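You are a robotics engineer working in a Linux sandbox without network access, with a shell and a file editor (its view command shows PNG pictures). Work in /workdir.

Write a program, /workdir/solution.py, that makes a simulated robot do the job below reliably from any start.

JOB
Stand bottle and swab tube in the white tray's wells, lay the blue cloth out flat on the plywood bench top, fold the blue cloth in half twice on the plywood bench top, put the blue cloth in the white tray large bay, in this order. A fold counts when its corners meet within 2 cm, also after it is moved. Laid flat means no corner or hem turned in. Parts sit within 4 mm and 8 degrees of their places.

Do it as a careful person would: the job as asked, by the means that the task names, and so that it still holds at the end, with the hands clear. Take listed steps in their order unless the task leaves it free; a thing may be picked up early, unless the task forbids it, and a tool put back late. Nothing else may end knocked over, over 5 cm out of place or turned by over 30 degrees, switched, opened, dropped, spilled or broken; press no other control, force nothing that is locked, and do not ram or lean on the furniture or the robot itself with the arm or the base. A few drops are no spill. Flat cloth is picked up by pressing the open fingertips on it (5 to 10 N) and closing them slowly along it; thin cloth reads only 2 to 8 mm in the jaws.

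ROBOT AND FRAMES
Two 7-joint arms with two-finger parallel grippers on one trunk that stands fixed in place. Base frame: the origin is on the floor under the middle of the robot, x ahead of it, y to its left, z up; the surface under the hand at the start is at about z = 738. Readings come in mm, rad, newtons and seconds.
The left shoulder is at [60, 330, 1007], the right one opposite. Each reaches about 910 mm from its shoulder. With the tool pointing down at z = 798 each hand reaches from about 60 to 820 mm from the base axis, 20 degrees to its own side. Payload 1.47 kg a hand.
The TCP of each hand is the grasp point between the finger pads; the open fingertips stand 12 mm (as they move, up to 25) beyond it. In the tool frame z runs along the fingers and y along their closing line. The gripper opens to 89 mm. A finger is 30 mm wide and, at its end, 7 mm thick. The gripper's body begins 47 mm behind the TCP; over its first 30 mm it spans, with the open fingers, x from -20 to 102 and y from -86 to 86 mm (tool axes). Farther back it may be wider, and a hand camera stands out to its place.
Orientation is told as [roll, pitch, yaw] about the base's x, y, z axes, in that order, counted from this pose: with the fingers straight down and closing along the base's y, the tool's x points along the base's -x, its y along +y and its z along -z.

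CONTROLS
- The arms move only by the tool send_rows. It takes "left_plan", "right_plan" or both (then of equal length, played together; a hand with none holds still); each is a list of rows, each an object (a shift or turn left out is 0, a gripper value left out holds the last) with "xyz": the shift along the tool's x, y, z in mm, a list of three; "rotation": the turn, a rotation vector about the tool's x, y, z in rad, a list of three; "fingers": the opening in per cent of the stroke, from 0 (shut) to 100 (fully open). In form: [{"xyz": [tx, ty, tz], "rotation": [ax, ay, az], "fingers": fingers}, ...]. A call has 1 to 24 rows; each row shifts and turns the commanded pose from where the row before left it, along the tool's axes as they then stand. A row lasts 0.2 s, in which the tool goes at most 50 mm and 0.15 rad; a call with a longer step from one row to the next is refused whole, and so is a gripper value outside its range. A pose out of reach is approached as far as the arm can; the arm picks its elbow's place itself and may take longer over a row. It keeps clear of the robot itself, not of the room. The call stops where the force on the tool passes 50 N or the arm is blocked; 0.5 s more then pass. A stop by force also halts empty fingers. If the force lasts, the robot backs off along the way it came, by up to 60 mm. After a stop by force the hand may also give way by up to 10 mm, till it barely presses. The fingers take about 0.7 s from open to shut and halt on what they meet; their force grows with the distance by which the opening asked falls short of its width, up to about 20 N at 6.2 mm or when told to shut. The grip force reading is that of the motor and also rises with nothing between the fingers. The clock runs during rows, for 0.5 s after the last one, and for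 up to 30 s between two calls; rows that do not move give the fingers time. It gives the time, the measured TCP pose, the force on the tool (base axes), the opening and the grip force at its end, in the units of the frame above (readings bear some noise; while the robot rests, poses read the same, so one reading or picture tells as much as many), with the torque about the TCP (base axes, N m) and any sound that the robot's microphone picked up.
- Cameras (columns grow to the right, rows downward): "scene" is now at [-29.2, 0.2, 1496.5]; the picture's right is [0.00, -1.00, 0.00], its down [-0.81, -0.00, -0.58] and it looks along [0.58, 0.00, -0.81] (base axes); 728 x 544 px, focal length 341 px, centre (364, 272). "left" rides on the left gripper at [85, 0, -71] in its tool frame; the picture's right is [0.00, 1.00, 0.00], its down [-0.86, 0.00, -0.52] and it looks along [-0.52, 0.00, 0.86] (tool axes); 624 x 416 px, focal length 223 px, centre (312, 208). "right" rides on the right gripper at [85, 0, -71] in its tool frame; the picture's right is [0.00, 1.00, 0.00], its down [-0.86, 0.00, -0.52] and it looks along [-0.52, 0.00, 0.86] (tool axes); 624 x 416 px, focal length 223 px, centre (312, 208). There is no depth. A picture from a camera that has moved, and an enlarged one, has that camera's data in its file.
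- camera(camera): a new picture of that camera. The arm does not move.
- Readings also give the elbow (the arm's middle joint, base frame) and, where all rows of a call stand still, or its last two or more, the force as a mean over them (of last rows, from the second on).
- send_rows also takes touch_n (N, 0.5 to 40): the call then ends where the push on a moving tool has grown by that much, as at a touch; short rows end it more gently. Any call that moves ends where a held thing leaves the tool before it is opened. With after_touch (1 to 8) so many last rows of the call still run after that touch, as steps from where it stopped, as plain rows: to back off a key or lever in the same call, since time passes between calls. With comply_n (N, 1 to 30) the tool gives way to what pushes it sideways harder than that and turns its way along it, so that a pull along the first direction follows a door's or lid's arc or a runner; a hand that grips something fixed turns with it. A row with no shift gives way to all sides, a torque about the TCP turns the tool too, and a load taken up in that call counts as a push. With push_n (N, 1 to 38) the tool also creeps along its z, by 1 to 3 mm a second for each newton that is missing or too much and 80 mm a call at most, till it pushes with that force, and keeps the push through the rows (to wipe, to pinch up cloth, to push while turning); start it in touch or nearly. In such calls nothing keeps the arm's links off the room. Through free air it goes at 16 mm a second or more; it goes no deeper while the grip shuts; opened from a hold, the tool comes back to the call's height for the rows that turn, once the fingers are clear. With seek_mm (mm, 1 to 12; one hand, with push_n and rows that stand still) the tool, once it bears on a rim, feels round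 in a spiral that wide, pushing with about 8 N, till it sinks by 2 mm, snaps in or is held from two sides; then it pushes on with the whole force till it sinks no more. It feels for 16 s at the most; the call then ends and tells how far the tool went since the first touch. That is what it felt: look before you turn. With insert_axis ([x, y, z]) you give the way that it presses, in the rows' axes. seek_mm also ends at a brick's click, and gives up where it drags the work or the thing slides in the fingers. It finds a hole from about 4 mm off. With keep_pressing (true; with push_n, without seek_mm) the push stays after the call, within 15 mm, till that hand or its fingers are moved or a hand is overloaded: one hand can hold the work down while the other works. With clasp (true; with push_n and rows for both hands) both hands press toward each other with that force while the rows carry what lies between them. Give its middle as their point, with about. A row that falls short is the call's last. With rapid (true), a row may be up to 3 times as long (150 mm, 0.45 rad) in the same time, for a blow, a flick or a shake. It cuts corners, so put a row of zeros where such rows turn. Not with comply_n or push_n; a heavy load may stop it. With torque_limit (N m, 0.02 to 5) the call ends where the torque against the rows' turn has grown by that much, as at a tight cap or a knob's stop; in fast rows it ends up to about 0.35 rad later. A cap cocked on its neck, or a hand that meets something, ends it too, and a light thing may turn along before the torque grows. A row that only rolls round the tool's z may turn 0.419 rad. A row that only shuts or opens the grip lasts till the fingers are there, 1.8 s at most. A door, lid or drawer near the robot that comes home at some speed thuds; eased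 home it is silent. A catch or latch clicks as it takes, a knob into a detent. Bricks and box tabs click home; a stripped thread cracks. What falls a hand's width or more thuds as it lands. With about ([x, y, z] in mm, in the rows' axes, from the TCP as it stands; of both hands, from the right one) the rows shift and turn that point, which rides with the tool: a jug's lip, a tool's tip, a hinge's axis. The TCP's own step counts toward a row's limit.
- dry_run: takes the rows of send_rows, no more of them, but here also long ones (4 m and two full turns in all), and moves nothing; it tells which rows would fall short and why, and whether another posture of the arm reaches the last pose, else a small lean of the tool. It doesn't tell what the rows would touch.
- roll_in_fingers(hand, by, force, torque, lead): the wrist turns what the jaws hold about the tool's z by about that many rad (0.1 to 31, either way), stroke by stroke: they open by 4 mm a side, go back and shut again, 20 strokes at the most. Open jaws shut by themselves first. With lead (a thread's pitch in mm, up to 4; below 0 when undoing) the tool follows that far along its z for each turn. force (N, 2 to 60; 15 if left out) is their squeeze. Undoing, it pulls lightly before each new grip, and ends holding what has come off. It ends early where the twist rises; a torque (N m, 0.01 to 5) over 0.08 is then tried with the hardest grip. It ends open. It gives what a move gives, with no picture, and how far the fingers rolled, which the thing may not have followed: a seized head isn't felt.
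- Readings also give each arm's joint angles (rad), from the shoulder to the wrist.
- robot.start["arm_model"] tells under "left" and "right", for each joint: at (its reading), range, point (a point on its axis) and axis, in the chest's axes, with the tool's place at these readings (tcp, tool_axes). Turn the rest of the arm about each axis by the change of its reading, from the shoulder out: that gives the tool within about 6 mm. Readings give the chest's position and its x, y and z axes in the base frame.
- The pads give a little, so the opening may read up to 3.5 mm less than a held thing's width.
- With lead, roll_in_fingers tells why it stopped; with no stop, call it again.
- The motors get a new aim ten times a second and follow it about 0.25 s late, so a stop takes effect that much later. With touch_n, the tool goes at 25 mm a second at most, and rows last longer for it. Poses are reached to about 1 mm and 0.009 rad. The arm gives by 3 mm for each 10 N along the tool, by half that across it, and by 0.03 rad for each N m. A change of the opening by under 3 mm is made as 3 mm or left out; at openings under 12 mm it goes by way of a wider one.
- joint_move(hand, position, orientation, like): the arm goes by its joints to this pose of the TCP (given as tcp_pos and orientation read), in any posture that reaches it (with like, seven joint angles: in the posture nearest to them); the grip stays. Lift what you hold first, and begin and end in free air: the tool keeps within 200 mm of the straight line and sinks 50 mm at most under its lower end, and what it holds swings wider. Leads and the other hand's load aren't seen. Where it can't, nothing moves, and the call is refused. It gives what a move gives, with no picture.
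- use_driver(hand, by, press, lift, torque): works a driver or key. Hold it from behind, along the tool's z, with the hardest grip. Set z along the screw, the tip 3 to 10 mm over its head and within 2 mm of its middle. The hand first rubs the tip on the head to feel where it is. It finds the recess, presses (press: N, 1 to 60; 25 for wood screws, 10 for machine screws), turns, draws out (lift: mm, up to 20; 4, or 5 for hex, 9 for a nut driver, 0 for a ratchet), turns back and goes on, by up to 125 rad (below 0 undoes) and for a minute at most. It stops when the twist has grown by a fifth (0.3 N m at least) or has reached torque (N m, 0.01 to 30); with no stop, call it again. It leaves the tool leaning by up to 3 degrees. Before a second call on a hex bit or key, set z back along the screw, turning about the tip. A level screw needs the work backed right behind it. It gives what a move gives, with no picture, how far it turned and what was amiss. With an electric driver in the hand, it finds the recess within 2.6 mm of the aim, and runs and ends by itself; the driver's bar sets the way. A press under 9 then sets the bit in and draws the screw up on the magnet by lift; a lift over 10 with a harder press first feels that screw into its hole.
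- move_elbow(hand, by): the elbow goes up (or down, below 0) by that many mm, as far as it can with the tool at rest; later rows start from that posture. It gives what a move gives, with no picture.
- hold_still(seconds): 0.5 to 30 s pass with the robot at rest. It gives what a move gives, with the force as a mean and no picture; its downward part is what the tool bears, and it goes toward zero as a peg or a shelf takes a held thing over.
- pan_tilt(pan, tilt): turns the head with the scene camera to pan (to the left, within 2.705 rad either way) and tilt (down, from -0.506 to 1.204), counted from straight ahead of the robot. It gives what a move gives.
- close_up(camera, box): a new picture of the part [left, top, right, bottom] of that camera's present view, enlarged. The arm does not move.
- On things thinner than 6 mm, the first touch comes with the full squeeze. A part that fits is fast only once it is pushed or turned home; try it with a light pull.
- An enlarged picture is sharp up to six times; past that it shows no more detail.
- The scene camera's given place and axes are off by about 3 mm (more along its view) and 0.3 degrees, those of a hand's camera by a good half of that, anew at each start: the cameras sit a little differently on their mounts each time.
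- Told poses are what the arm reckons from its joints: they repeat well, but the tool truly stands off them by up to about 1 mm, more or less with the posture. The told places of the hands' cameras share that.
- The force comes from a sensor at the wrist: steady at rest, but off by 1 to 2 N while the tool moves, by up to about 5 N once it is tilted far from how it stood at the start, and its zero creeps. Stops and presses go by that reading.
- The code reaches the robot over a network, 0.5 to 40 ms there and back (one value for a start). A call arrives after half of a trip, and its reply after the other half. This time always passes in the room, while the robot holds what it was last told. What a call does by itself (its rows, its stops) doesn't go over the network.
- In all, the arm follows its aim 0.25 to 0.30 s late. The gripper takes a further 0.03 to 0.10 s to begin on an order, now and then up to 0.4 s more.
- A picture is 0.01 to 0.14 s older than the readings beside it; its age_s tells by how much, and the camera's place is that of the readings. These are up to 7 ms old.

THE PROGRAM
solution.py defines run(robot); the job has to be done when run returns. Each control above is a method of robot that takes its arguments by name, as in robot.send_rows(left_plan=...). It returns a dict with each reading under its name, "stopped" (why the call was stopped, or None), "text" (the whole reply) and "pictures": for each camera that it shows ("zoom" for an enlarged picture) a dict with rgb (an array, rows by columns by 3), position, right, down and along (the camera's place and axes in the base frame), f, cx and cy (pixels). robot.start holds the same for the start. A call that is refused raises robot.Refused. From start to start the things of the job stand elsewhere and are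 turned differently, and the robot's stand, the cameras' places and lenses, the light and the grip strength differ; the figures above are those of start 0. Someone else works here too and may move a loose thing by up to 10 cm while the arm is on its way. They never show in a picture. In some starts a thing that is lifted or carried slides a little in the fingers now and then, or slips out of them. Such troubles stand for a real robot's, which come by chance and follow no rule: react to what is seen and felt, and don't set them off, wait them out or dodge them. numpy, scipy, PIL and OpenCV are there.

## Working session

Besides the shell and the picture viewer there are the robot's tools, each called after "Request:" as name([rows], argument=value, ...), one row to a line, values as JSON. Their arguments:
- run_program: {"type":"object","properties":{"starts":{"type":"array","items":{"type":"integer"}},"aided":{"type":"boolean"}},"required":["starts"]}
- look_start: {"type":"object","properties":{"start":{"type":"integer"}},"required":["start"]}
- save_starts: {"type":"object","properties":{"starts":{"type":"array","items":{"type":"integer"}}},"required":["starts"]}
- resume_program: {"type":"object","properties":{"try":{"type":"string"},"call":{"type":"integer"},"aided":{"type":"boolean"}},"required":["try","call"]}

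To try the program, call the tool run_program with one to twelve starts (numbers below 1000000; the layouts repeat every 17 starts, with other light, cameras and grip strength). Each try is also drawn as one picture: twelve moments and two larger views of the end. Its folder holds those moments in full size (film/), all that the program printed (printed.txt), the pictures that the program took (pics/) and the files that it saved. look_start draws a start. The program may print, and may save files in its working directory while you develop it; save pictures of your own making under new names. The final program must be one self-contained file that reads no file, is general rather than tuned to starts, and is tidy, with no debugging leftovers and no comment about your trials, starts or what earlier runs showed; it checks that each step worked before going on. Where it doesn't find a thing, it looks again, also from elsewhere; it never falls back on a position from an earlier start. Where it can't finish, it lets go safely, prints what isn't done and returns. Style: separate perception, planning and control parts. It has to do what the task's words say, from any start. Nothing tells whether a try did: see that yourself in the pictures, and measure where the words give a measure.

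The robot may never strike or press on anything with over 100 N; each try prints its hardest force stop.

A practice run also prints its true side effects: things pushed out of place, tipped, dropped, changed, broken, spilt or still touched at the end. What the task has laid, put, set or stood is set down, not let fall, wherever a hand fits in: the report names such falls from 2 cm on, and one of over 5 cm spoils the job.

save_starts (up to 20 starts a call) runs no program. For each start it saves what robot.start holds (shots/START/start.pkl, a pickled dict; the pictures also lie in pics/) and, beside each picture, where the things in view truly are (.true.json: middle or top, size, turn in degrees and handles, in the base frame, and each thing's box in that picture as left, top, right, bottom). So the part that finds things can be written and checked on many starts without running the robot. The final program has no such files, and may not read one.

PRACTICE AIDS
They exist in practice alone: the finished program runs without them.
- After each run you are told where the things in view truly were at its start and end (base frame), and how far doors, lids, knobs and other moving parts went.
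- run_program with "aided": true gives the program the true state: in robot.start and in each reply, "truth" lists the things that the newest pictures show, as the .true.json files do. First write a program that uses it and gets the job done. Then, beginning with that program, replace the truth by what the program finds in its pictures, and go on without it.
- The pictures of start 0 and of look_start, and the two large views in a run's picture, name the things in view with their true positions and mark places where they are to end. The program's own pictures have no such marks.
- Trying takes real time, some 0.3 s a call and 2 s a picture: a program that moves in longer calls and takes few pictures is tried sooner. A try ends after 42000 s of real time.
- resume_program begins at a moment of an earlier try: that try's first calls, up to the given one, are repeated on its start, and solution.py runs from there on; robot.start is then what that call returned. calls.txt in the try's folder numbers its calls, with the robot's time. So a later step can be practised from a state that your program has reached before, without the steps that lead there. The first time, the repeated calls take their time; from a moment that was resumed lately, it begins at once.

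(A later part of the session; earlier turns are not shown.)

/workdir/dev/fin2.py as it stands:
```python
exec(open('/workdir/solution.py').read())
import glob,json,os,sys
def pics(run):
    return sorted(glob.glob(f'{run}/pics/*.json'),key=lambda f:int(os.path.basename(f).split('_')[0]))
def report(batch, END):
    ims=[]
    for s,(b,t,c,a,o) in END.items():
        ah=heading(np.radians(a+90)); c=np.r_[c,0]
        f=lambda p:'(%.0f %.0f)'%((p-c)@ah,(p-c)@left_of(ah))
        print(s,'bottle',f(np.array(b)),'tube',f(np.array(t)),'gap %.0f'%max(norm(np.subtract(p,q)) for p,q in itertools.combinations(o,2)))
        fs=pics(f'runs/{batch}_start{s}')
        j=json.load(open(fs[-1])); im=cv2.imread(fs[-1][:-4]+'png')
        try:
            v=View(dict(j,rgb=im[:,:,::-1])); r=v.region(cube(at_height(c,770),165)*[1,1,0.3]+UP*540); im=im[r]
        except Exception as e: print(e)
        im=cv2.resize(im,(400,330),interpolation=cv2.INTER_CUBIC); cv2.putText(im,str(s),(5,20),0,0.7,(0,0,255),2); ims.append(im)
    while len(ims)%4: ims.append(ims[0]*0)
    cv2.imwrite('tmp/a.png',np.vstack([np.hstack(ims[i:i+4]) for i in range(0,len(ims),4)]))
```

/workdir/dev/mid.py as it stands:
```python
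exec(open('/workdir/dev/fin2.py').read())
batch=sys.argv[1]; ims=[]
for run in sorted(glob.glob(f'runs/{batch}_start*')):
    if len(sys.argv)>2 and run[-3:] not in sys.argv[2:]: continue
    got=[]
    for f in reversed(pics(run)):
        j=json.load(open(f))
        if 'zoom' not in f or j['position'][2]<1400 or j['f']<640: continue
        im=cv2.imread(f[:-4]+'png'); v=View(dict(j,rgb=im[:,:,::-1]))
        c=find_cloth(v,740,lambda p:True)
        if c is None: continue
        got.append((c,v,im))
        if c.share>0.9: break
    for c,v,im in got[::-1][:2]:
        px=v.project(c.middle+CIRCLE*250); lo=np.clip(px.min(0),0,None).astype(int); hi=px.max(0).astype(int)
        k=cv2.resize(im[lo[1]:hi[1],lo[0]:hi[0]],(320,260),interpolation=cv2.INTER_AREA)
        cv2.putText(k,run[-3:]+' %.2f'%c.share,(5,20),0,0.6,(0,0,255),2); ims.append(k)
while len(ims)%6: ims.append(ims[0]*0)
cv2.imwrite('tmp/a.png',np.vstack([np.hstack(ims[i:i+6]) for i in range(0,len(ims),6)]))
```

View /workdir/tmp/a.png

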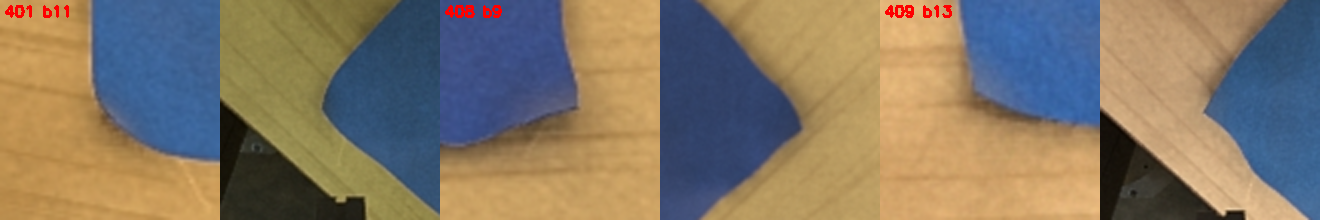

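Request:
run_program(starts=[412,413,414,415,416,90016,123456,250003,480001,654321,777777,912345], aided=false)

```text
start 412: the program ran to its end; ended at 527 s after 286 calls; force stops 0; side effects: none; picture: runs/082_start412/film.png
truly, at the start (base frame, mm): orange cleaner bottle middle [358.0, -93.0, 751.0], turned -111.0 degrees; green swab tube middle [397.0, -184.0, 745.0], turned -67.0 degrees; blue cloth middle [552.0, -158.0, 754.0], its own corners [[660.0, -241.0, 733.0], [630.0, -152.0, 733.0], [492.0, -84.0, 736.0], [496.0, -205.0, 754.0]], 27% lying open; plywood bench top top [735.0, 263.0, 733.0], turned -99.0 degrees; white tray large bay top [522.0, 398.0, 736.0], turned -99.0 degrees; white cleaning tray middle [558.0, 392.0, 747.0], turned -99.0 degrees
truly, at the end (base frame, mm): orange cleaner bottle middle [676.0, 427.0, 796.0], turned -73.0 degrees; green swab tube middle [659.0, 322.0, 777.0], turned -84.0 degrees; blue cloth middle [518.0, 395.0, 739.0], its own corners [[426.0, 327.0, 740.0], [431.0, 331.0, 738.0], [433.0, 325.0, 739.0], [429.0, 326.0, 740.0]], 26% lying open; plywood bench top top [735.0, 263.0, 733.0], turned -99.0 degrees; white tray large bay top [522.0, 398.0, 736.0], turned -99.0 degrees; white cleaning tray middle [558.0, 392.0, 747.0], turned -99.0 degrees; test monitor middle [618.0, -630.0, 829.0], turned -99.0 degrees
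The cloth lies flat.
The corners lie 2 mm apart.
The corners lie 1 mm apart.
Done.

start 413: the program ran to its end; ended at 827 s after 414 calls; force stops 0; side effects: none; picture: runs/082_start413/film.png
truly, at the start (base frame, mm): orange cleaner bottle middle [419.0, -183.0, 762.0], turned -96.0 degrees; green swab tube middle [418.0, -252.0, 756.0], turned -100.0 degrees; blue cloth middle [567.0, -228.0, 765.0], its own corners [[683.0, -296.0, 745.0], [643.0, -211.0, 745.0], [497.0, -161.0, 748.0], [517.0, -281.0, 765.0]], 26% lying open; plywood bench top top [694.0, 213.0, 744.0], turned -92.0 degrees; white tray large bay top [467.0, 321.0, 748.0], turned -92.0 degrees; white cleaning tray middle [503.0, 319.0, 758.0], turned -92.0 degrees
truly, at the end (base frame, mm): orange cleaner bottle middle [612.0, 369.0, 806.0], turned -76.0 degrees; green swab tube middle [608.0, 269.0, 787.0], turned -11.0 degrees; blue cloth middle [463.0, 316.0, 750.0], its own corners [[382.0, 242.0, 749.0], [382.0, 240.0, 749.0], [378.0, 241.0, 752.0], [377.0, 245.0, 748.0]], 26% lying open; plywood bench top top [694.0, 213.0, 744.0], turned -92.0 degrees; white tray large bay top [467.0, 325.0, 748.0], turned -92.0 degrees; white cleaning tray middle [503.0, 324.0, 758.0], turned -92.0 degrees
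The cloth lies flat.
The corners lie 8 mm apart.
The corners lie 12 mm apart.
Done.

start 414: the program ran to its end; ended at 1092 s after 528 calls; force stops 0; side effects: none; picture: runs/082_start414/film.png
truly, at the start (base frame, mm): orange cleaner bottle middle [508.0, -157.0, 752.0], turned -86.0 degrees; green swab tube middle [486.0, -221.0, 746.0], turned -71.0 degrees; blue cloth middle [656.0, -151.0, 754.0], its own corners [[784.0, -202.0, 734.0], [731.0, -123.0, 734.0], [580.0, -96.0, 734.0], [609.0, -219.0, 737.0]], 28% lying open; plywood bench top top [723.0, 304.0, 734.0], turned -84.0 degrees; white tray large bay top [482.0, 379.0, 737.0], turned -84.0 degrees; white cleaning tray middle [519.0, 383.0, 748.0], turned -84.0 degrees
truly, at the end (base frame, mm): orange cleaner bottle middle [624.0, 448.0, 798.0], turned -56.0 degrees; green swab tube middle [635.0, 340.0, 778.0], turned 12.0 degrees; blue cloth middle [483.0, 381.0, 740.0], its own corners [[413.0, 293.0, 748.0], [414.0, 291.0, 743.0], [420.0, 293.0, 741.0], [418.0, 294.0, 738.0]], 26% lying open; plywood bench top top [723.0, 304.0, 734.0], turned -84.0 degrees; white tray large bay top [481.0, 379.0, 737.0], turned -84.0 degrees; white cleaning tray middle [518.0, 383.0, 748.0], turned -84.0 degrees
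The cloth lies flat.
The corners lie 6 mm apart.
The corners lie 4 mm apart.
Done.

start 415: the program ran to its end; ended at 2090 s after 1049 calls; force stops 0; side effects: none; picture: runs/082_start415/film.png
truly, at the start (base frame, mm): orange cleaner bottle middle [447.0, -130.0, 765.0], turned -78.0 degrees; green swab tube middle [469.0, -234.0, 759.0], turned -100.0 degrees; blue cloth middle [622.0, -159.0, 768.0], its own corners [[745.0, -218.0, 747.0], [698.0, -137.0, 747.0], [548.0, -99.0, 749.0], [576.0, -217.0, 767.0]], 27% lying open; plywood bench top top [716.0, 290.0, 746.0], turned -87.0 degrees; white tray large bay top [479.0, 379.0, 750.0], turned -87.0 degrees; white cleaning tray middle [517.0, 381.0, 761.0], turned -87.0 degrees
truly, at the end (base frame, mm): orange cleaner bottle middle [630.0, 441.0, 812.0], turned -75.0 degrees; green swab tube middle [635.0, 332.0, 792.0], turned -75.0 degrees; blue cloth middle [490.0, 382.0, 753.0], its own corners [[420.0, 297.0, 751.0], [416.0, 296.0, 755.0], [416.0, 296.0, 756.0], [417.0, 301.0, 751.0]], 26% lying open; plywood bench top top [716.0, 290.0, 746.0], turned -87.0 degrees; white tray large bay top [479.0, 380.0, 750.0], turned -87.0 degrees; white cleaning tray middle [517.0, 381.0, 761.0], turned -87.0 degrees
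The cloth lies flat.
The fold is uneven; its sides measure 176 179 166 164 mm.
The cloth lies flat.
The corners lie 14 mm apart.
The corners lie 3 mm apart.
Done.

start 416: the program ran to its end; ended at 610 s after 315 calls; force stops 0; side effects: none; picture: runs/082_start416/film.png
truly, at the start (base frame, mm): orange cleaner bottle middle [425.0, -215.0, 756.0], turned -84.0 degrees; green swab tube middle [396.0, -309.0, 751.0], turned -80.0 degrees; blue cloth middle [583.0, -224.0, 759.0], its own corners [[711.0, -269.0, 738.0], [655.0, -192.0, 738.0], [505.0, -176.0, 738.0], [541.0, -291.0, 747.0]], 27% lying open; plywood bench top top [624.0, 234.0, 738.0], turned -81.0 degrees; white tray large bay top [379.0, 295.0, 742.0], turned -81.0 degrees; white cleaning tray middle [415.0, 301.0, 752.0], turned -81.0 degrees
truly, at the end (base frame, mm): orange cleaner bottle middle [520.0, 369.0, 802.0], turned -35.0 degrees; green swab tube middle [532.0, 264.0, 783.0], turned -15.0 degrees; blue cloth middle [372.0, 293.0, 744.0], its own corners [[304.0, 203.0, 746.0], [305.0, 205.0, 744.0], [303.0, 206.0, 743.0], [305.0, 208.0, 742.0]], 27% lying open; plywood bench top top [624.0, 234.0, 738.0], turned -81.0 degrees; white tray large bay top [378.0, 297.0, 742.0], turned -82.0 degrees; white cleaning tray middle [415.0, 302.0, 752.0], turned -82.0 degrees
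The cloth lies flat.
The corners lie 10 mm apart.
The corners lie 2 mm apart.
Done.

start 90016: the program ran to its end; ended at 740 s after 379 calls; force stops 0; side effects: none; picture: runs/082_start90016/film.png
truly, at the start (base frame, mm): orange cleaner bottle middle [436.0, -287.0, 761.0], turned -100.0 degrees; green swab tube middle [441.0, -367.0, 756.0], turned -106.0 degrees; blue cloth middle [597.0, -334.0, 764.0], its own corners [[709.0, -410.0, 744.0], [674.0, -322.0, 744.0], [532.0, -265.0, 745.0], [542.0, -390.0, 755.0]], 26% lying open; plywood bench top top [752.0, 98.0, 743.0], turned -96.0 degrees; white tray large bay top [532.0, 220.0, 747.0], turned -96.0 degrees; white cleaning tray middle [568.0, 216.0, 757.0], turned -96.0 degrees
truly, at the end (base frame, mm): orange cleaner bottle middle [681.0, 257.0, 805.0], turned -111.0 degrees; green swab tube middle [671.0, 153.0, 786.0], turned -86.0 degrees; blue cloth middle [536.0, 217.0, 749.0], its own corners [[453.0, 145.0, 748.0], [450.0, 148.0, 747.0], [452.0, 146.0, 752.0], [450.0, 144.0, 750.0]], 26% lying open; plywood bench top top [752.0, 98.0, 743.0], turned -96.0 degrees; white tray large bay top [532.0, 220.0, 747.0], turned -96.0 degrees; white cleaning tray middle [568.0, 217.0, 757.0], turned -96.0 degrees
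The cloth has moved.
The cloth lies flat.
The corners lie 11 mm apart.
The corners lie 2 mm apart.
Done.

start 123456: the program ran to its end; ended at 565 s after 286 calls; force stops 0; side effects: none; picture: runs/082_start123456/film.png
truly, at the start (base frame, mm): orange cleaner bottle middle [427.0, -161.0, 760.0], turned -85.0 degrees; green swab tube middle [424.0, -218.0, 754.0], turned -91.0 degrees; blue cloth middle [579.0, -156.0, 762.0], its own corners [[704.0, -212.0, 742.0], [654.0, -131.0, 742.0], [504.0, -99.0, 742.0], [529.0, -219.0, 753.0]], 28% lying open; plywood bench top top [659.0, 296.0, 742.0], turned -86.0 degrees; white tray large bay top [421.0, 378.0, 745.0], turned -86.0 degrees; white cleaning tray middle [457.0, 381.0, 756.0], turned -86.0 degrees; test monitor middle [754.0, -599.0, 838.0], turned -86.0 degrees
truly, at the end (base frame, mm): orange cleaner bottle middle [561.0, 439.0, 804.0], turned -56.0 degrees; green swab tube middle [564.0, 337.0, 785.0], turned -76.0 degrees; blue cloth middle [418.0, 371.0, 748.0], its own corners [[346.0, 289.0, 747.0], [345.0, 287.0, 747.0], [342.0, 286.0, 748.0], [344.0, 291.0, 746.0]], 26% lying open; plywood bench top top [659.0, 296.0, 742.0], turned -86.0 degrees; white tray large bay top [419.0, 382.0, 745.0], turned -88.0 degrees; white cleaning tray middle [454.0, 383.0, 756.0], turned -88.0 degrees
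The cloth lies flat.
The corners lie 8 mm apart.
The corners lie 2 mm apart.
Done.

start 250003: the program ran to its end; ended at 869 s after 476 calls; force stops 0; side effects: none; picture: runs/082_start250003/film.png
truly, at the start (base frame, mm): orange cleaner bottle middle [436.0, -287.0, 761.0], turned -100.0 degrees; green swab tube middle [441.0, -367.0, 756.0], turned -106.0 degrees; blue cloth middle [597.0, -334.0, 764.0], its own corners [[709.0, -410.0, 744.0], [674.0, -322.0, 744.0], [532.0, -265.0, 745.0], [542.0, -390.0, 755.0]], 26% lying open; plywood bench top top [752.0, 98.0, 743.0], turned -96.0 degrees; white tray large bay top [532.0, 220.0, 747.0], turned -96.0 degrees; white cleaning tray middle [568.0, 216.0, 757.0], turned -96.0 degrees
truly, at the end (base frame, mm): orange cleaner bottle middle [683.0, 256.0, 805.0], turned -57.0 degrees; green swab tube middle [673.0, 153.0, 786.0], turned -18.0 degrees; blue cloth middle [530.0, 213.0, 749.0], its own corners [[441.0, 148.0, 747.0], [447.0, 146.0, 748.0], [442.0, 146.0, 749.0], [441.0, 144.0, 750.0]], 25% lying open; plywood bench top top [752.0, 98.0, 743.0], turned -96.0 degrees; white tray large bay top [533.0, 219.0, 747.0], turned -96.0 degrees; white cleaning tray middle [568.0, 216.0, 757.0], turned -96.0 degrees
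The swab tube slipped.
The cloth lies flat.
The corners lie 3 mm apart.
The corners lie 3 mm apart.
Done.

start 480001: the program ran to its end; ended at 574 s after 304 calls; force stops 0; side effects: none; picture: runs/082_start480001/film.png
truly, at the start (base frame, mm): orange cleaner bottle middle [508.0, -157.0, 752.0], turned -86.0 degrees; green swab tube middle [486.0, -221.0, 746.0], turned -71.0 degrees; blue cloth middle [656.0, -151.0, 754.0], its own corners [[784.0, -202.0, 734.0], [731.0, -123.0, 734.0], [580.0, -96.0, 734.0], [609.0, -219.0, 737.0]], 28% lying open; plywood bench top top [723.0, 304.0, 734.0], turned -84.0 degrees; white tray large bay top [482.0, 379.0, 737.0], turned -84.0 degrees; white cleaning tray middle [519.0, 383.0, 748.0], turned -84.0 degrees
truly, at the end (base frame, mm): orange cleaner bottle middle [624.0, 446.0, 798.0], turned -56.0 degrees; green swab tube middle [636.0, 339.0, 778.0], turned 24.0 degrees; blue cloth middle [483.0, 378.0, 740.0], its own corners [[414.0, 290.0, 741.0], [412.0, 294.0, 738.0], [414.0, 290.0, 740.0], [417.0, 291.0, 741.0]], 27% lying open; plywood bench top top [723.0, 304.0, 734.0], turned -84.0 degrees; white tray large bay top [482.0, 378.0, 737.0], turned -84.0 degrees; white cleaning tray middle [519.0, 382.0, 748.0], turned -84.0 degrees
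The cloth lies flat.
The corners lie 5 mm apart.
The corners lie 3 mm apart.
Done.

start 654321: the program ran to its end; ended at 2481 s after 1311 calls; force stops 0; side effects: none; picture: runs/082_start654321/film.png
truly, at the start (base frame, mm): orange cleaner bottle middle [425.0, -215.0, 756.0], turned -84.0 degrees; green swab tube middle [396.0, -309.0, 751.0], turned -80.0 degrees; blue cloth middle [583.0, -224.0, 759.0], its own corners [[711.0, -269.0, 738.0], [655.0, -192.0, 738.0], [505.0, -176.0, 738.0], [541.0, -291.0, 747.0]], 27% lying open; plywood bench top top [624.0, 234.0, 738.0], turned -81.0 degrees; white tray large bay top [379.0, 295.0, 742.0], turned -81.0 degrees; white cleaning tray middle [415.0, 301.0, 752.0], turned -81.0 degrees
truly, at the end (base frame, mm): orange cleaner bottle middle [518.0, 372.0, 802.0], turned -34.0 degrees; green swab tube middle [536.0, 265.0, 783.0], turned -12.0 degrees; blue cloth middle [380.0, 287.0, 745.0], its own corners [[319.0, 195.0, 750.0], [316.0, 195.0, 744.0], [322.0, 194.0, 744.0], [324.0, 195.0, 745.0]], 26% lying open; plywood bench top top [624.0, 234.0, 738.0], turned -81.0 degrees; white tray large bay top [379.0, 295.0, 742.0], turned -81.0 degrees; white cleaning tray middle [415.0, 301.0, 752.0], turned -81.0 degrees
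The cloth lies flat.
The fold is uneven; its sides measure 179 181 162 163 mm.
The cloth lies flat.
The fold is uneven; its sides measure 185 178 171 169 mm.
The cloth lies flat.
The corners lie 21 mm apart.
The cloth lies flat.
The corners lie 14 mm apart.
The corners lie 7 mm apart.
Done.

start 777777: the program ran to its end; ended at 581 s after 314 calls; force stops 0; side effects: none; picture: runs/082_start777777/film.png
truly, at the start (base frame, mm): orange cleaner bottle middle [450.0, -218.0, 759.0], turned -93.0 degrees; green swab tube middle [457.0, -297.0, 753.0], turned -68.0 degrees; blue cloth middle [591.0, -226.0, 763.0], its own corners [[718.0, -275.0, 742.0], [664.0, -198.0, 742.0], [514.0, -174.0, 742.0], [546.0, -292.0, 750.0]], 27% lying open; plywood bench top top [648.0, 229.0, 741.0], turned -83.0 degrees; white tray large bay top [406.0, 299.0, 745.0], turned -83.0 degrees; white cleaning tray middle [442.0, 304.0, 755.0], turned -83.0 degrees
truly, at the end (base frame, mm): orange cleaner bottle middle [543.0, 368.0, 804.0], turned -63.0 degrees; green swab tube middle [556.0, 264.0, 785.0], turned -87.0 degrees; blue cloth middle [405.0, 297.0, 747.0], its own corners [[336.0, 214.0, 750.0], [337.0, 213.0, 750.0], [331.0, 215.0, 745.0], [333.0, 211.0, 750.0]], 25% lying open; plywood bench top top [648.0, 229.0, 741.0], turned -83.0 degrees; white tray large bay top [406.0, 299.0, 745.0], turned -83.0 degrees; white cleaning tray middle [441.0, 304.0, 755.0], turned -83.0 degrees
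The cloth lies flat.
The corners lie 5 mm apart.
The corners lie 7 mm apart.
Done.

start 912345: the program ran to its end; ended at 2700 s after 1391 calls; force stops 0; side effects: none; picture: runs/082_start912345/film.png
truly, at the start (base frame, mm): orange cleaner bottle middle [508.0, -157.0, 752.0], turned -86.0 degrees; green swab tube middle [486.0, -221.0, 746.0], turned -71.0 degrees; blue cloth middle [656.0, -151.0, 754.0], its own corners [[784.0, -202.0, 734.0], [731.0, -123.0, 734.0], [580.0, -96.0, 734.0], [609.0, -219.0, 737.0]], 28% lying open; plywood bench top top [723.0, 304.0, 734.0], turned -84.0 degrees; white tray large bay top [482.0, 379.0, 737.0], turned -84.0 degrees; white cleaning tray middle [519.0, 383.0, 748.0], turned -84.0 degrees
truly, at the end (base frame, mm): orange cleaner bottle middle [626.0, 451.0, 798.0], turned -57.0 degrees; green swab tube middle [636.0, 346.0, 778.0], turned -86.0 degrees; blue cloth middle [482.0, 381.0, 740.0], its own corners [[412.0, 291.0, 743.0], [413.0, 291.0, 742.0], [414.0, 292.0, 741.0], [412.0, 294.0, 740.0]], 26% lying open; plywood bench top top [723.0, 304.0, 734.0], turned -84.0 degrees; white tray large bay top [482.0, 384.0, 737.0], turned -85.0 degrees; white cleaning tray middle [519.0, 388.0, 748.0], turned -85.0 degrees
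The cloth lies flat.
The fold is uneven; its sides measure 170 172 165 165 mm.
The cloth lies flat.
The fold is uneven; its sides measure 182 177 169 173 mm.
The cloth lies flat.
The corners lie 6 mm apart.
The corners lie 1 mm apart.
Done.
```

```bash
cd /workdir && cat > tmp/f82.py <<'E'
exec(open('/workdir/dev/fin2.py').read())
report('082',{412:([676,427,796],[659,322,777],[558,392],-99,[[426,327,740],[431,331,738],[433,325,739],[429,326,740]]),
413:([612,369,806],[608,269,787],[503,324],-92,[[382,242,749],[382,240,749],[378,241,752],[377,245,748]]),
414:([624,448,798],[635,340,778],[518,383],-84,[[413,293,748],[414,291,743],[420,293,741],[418,294,738]]),
415:([630,441,812],[635,332,792],[517,381],-87,[[420,297,751],[416,296,755],[416,296,756],[417,301,751]]),
416:([520,369,802],[532,264,783],[415,302],-82,[[304,203,746],[305,205,744],[303,206,743],[305,208,742]]),
90016:([681,257,805],[671,153,786],[568,217],-96,[[453,145,748],[450,148,747],[452,146,752],[450,144,750]]),
123456:([561,439,804],[564,337,785],[454,383],-88,[[346,289,747],[345,287,747],[342,286,748],[344,291,746]]),
250003:([683,256,805],[673,153,786],[568,216],-96,[[441,148,747],[447,146,748],[442,146,749],[441,144,750]]),
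480001:([624,446,798],[636,339,778],[519,382],-84,[[414,290,741],[412,294,738],[414,290,740],[417,291,741]]),
654321:([518,372,802],[536,265,783],[415,301],-81,[[319,195,750],[316,195,744],[322,194,744],[324,195,745]]),
777777:([543,368,804],[556,264,785],[441,304],-83,[[336,214,750],[337,213,750],[331,215,745],[333,211,750]]),
912345:([626,451,798],[636,346,778],[519,388],-85,[[412,291,743],[413,291,742],[414,292,741],[412,294,740]])})
E
python tmp/f82.py; python -c "
import cv2; cv2.imwrite('tmp/b.png',cv2.resize(cv2.imread('tmp/a.png'),None,fx=.6,fy=.6,interpolation=cv2.INTER_AREA))"; python dev/mid.py 082; python -c "
import cv2; cv2.imwrite('tmp/a.png',cv2.resize(cv2.imread('tmp/a.png'),None,fx=.8,fy=.8,interpolation=cv2.INTER_AREA))"; cmp solution.py tmp/sol_u3.py && cmp solution.py runs/082_start412/solution.py && echo same; grep -n -E "open\(|pickle|truth|import " solution.py | grep -v "_open("
```

```text
412 bottle (111 53) tube (111 -53) gap 7
413 bottle (107 49) tube (107 -51) gap 7
414 bottle (112 54) tube (112 -55) gap 11
415 bottle (116 54) tube (115 -55) gap 7
416 bottle (113 52) tube (111 -54) gap 6
90016 bottle (108 52) tube (109 -53) gap 6
123456 bottle (109 52) tube (108 -50) gap 6
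250003 bottle (110 52) tube (111 -52) gap 7
480001 bottle (111 53) tube (112 -55) gap 7
654321 bottle (113 54) tube (114 -54) gap 8
777777 bottle (109 51) tube (109 -54) gap 8
912345 bottle (112 53) tube (113 -52) gap 4
same
6:import copy
7:import itertools
8:from collections import namedtuple
10:import cv2
11:import numpy as np
12:from scipy.ndimage import gaussian_filter1d, maximum_filter1d
13:from scipy.optimize import minimize
14:from scipy.spatial.transform import Rotation
```

View /workdir/tmp/a.png

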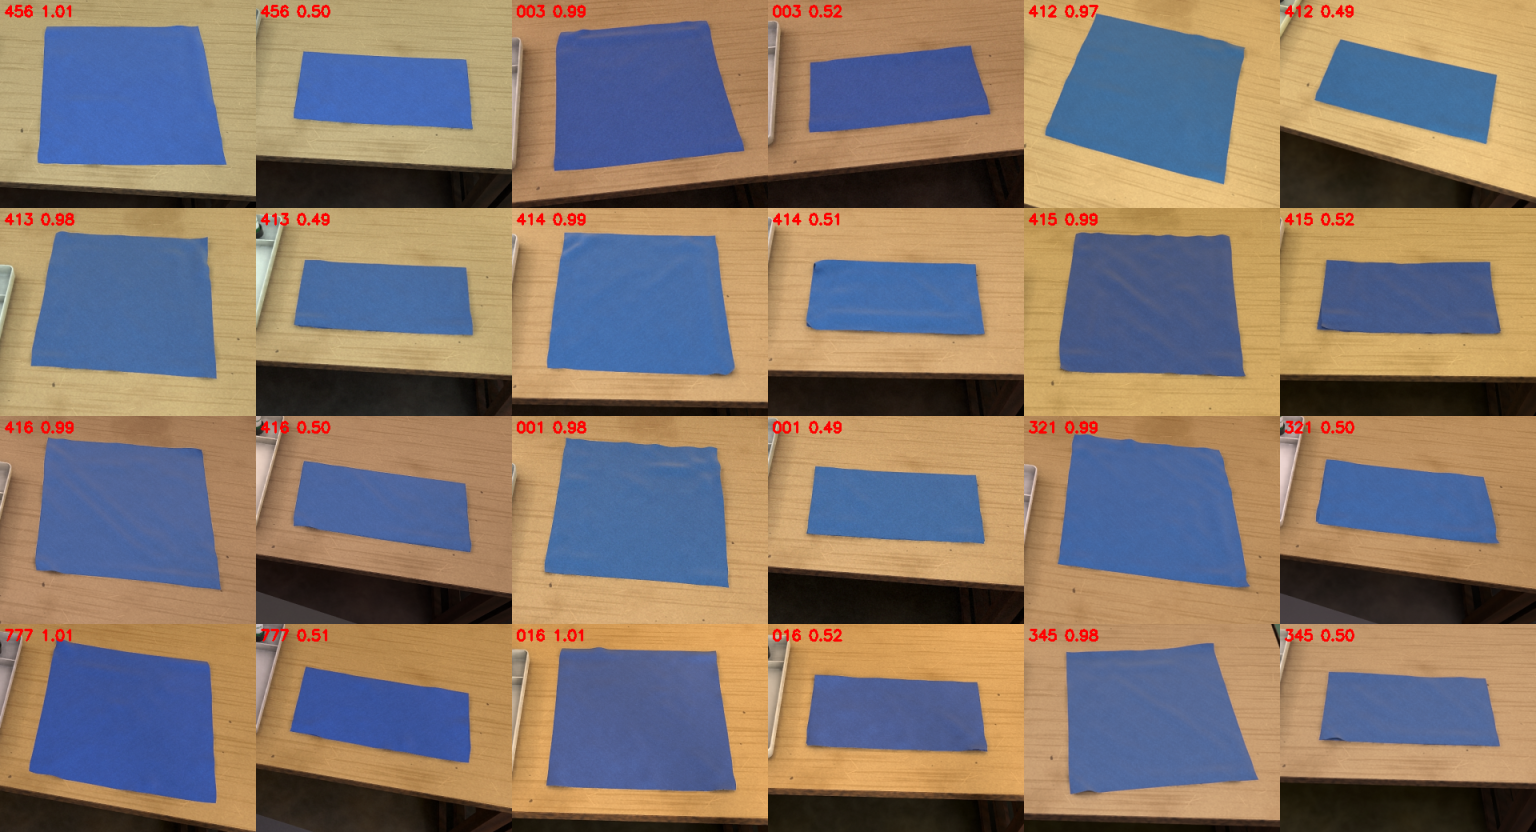

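View /workdir/tmp/b.png

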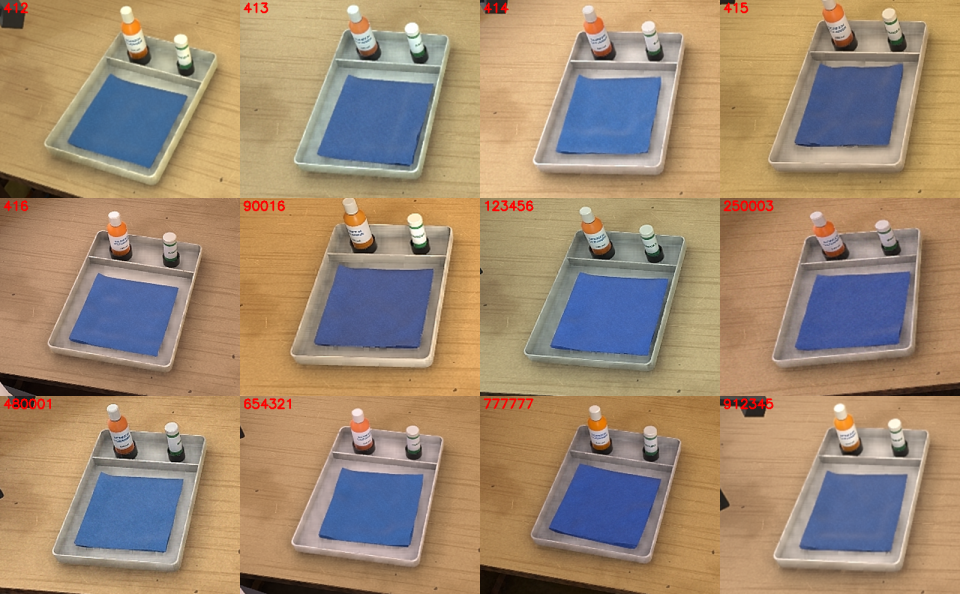

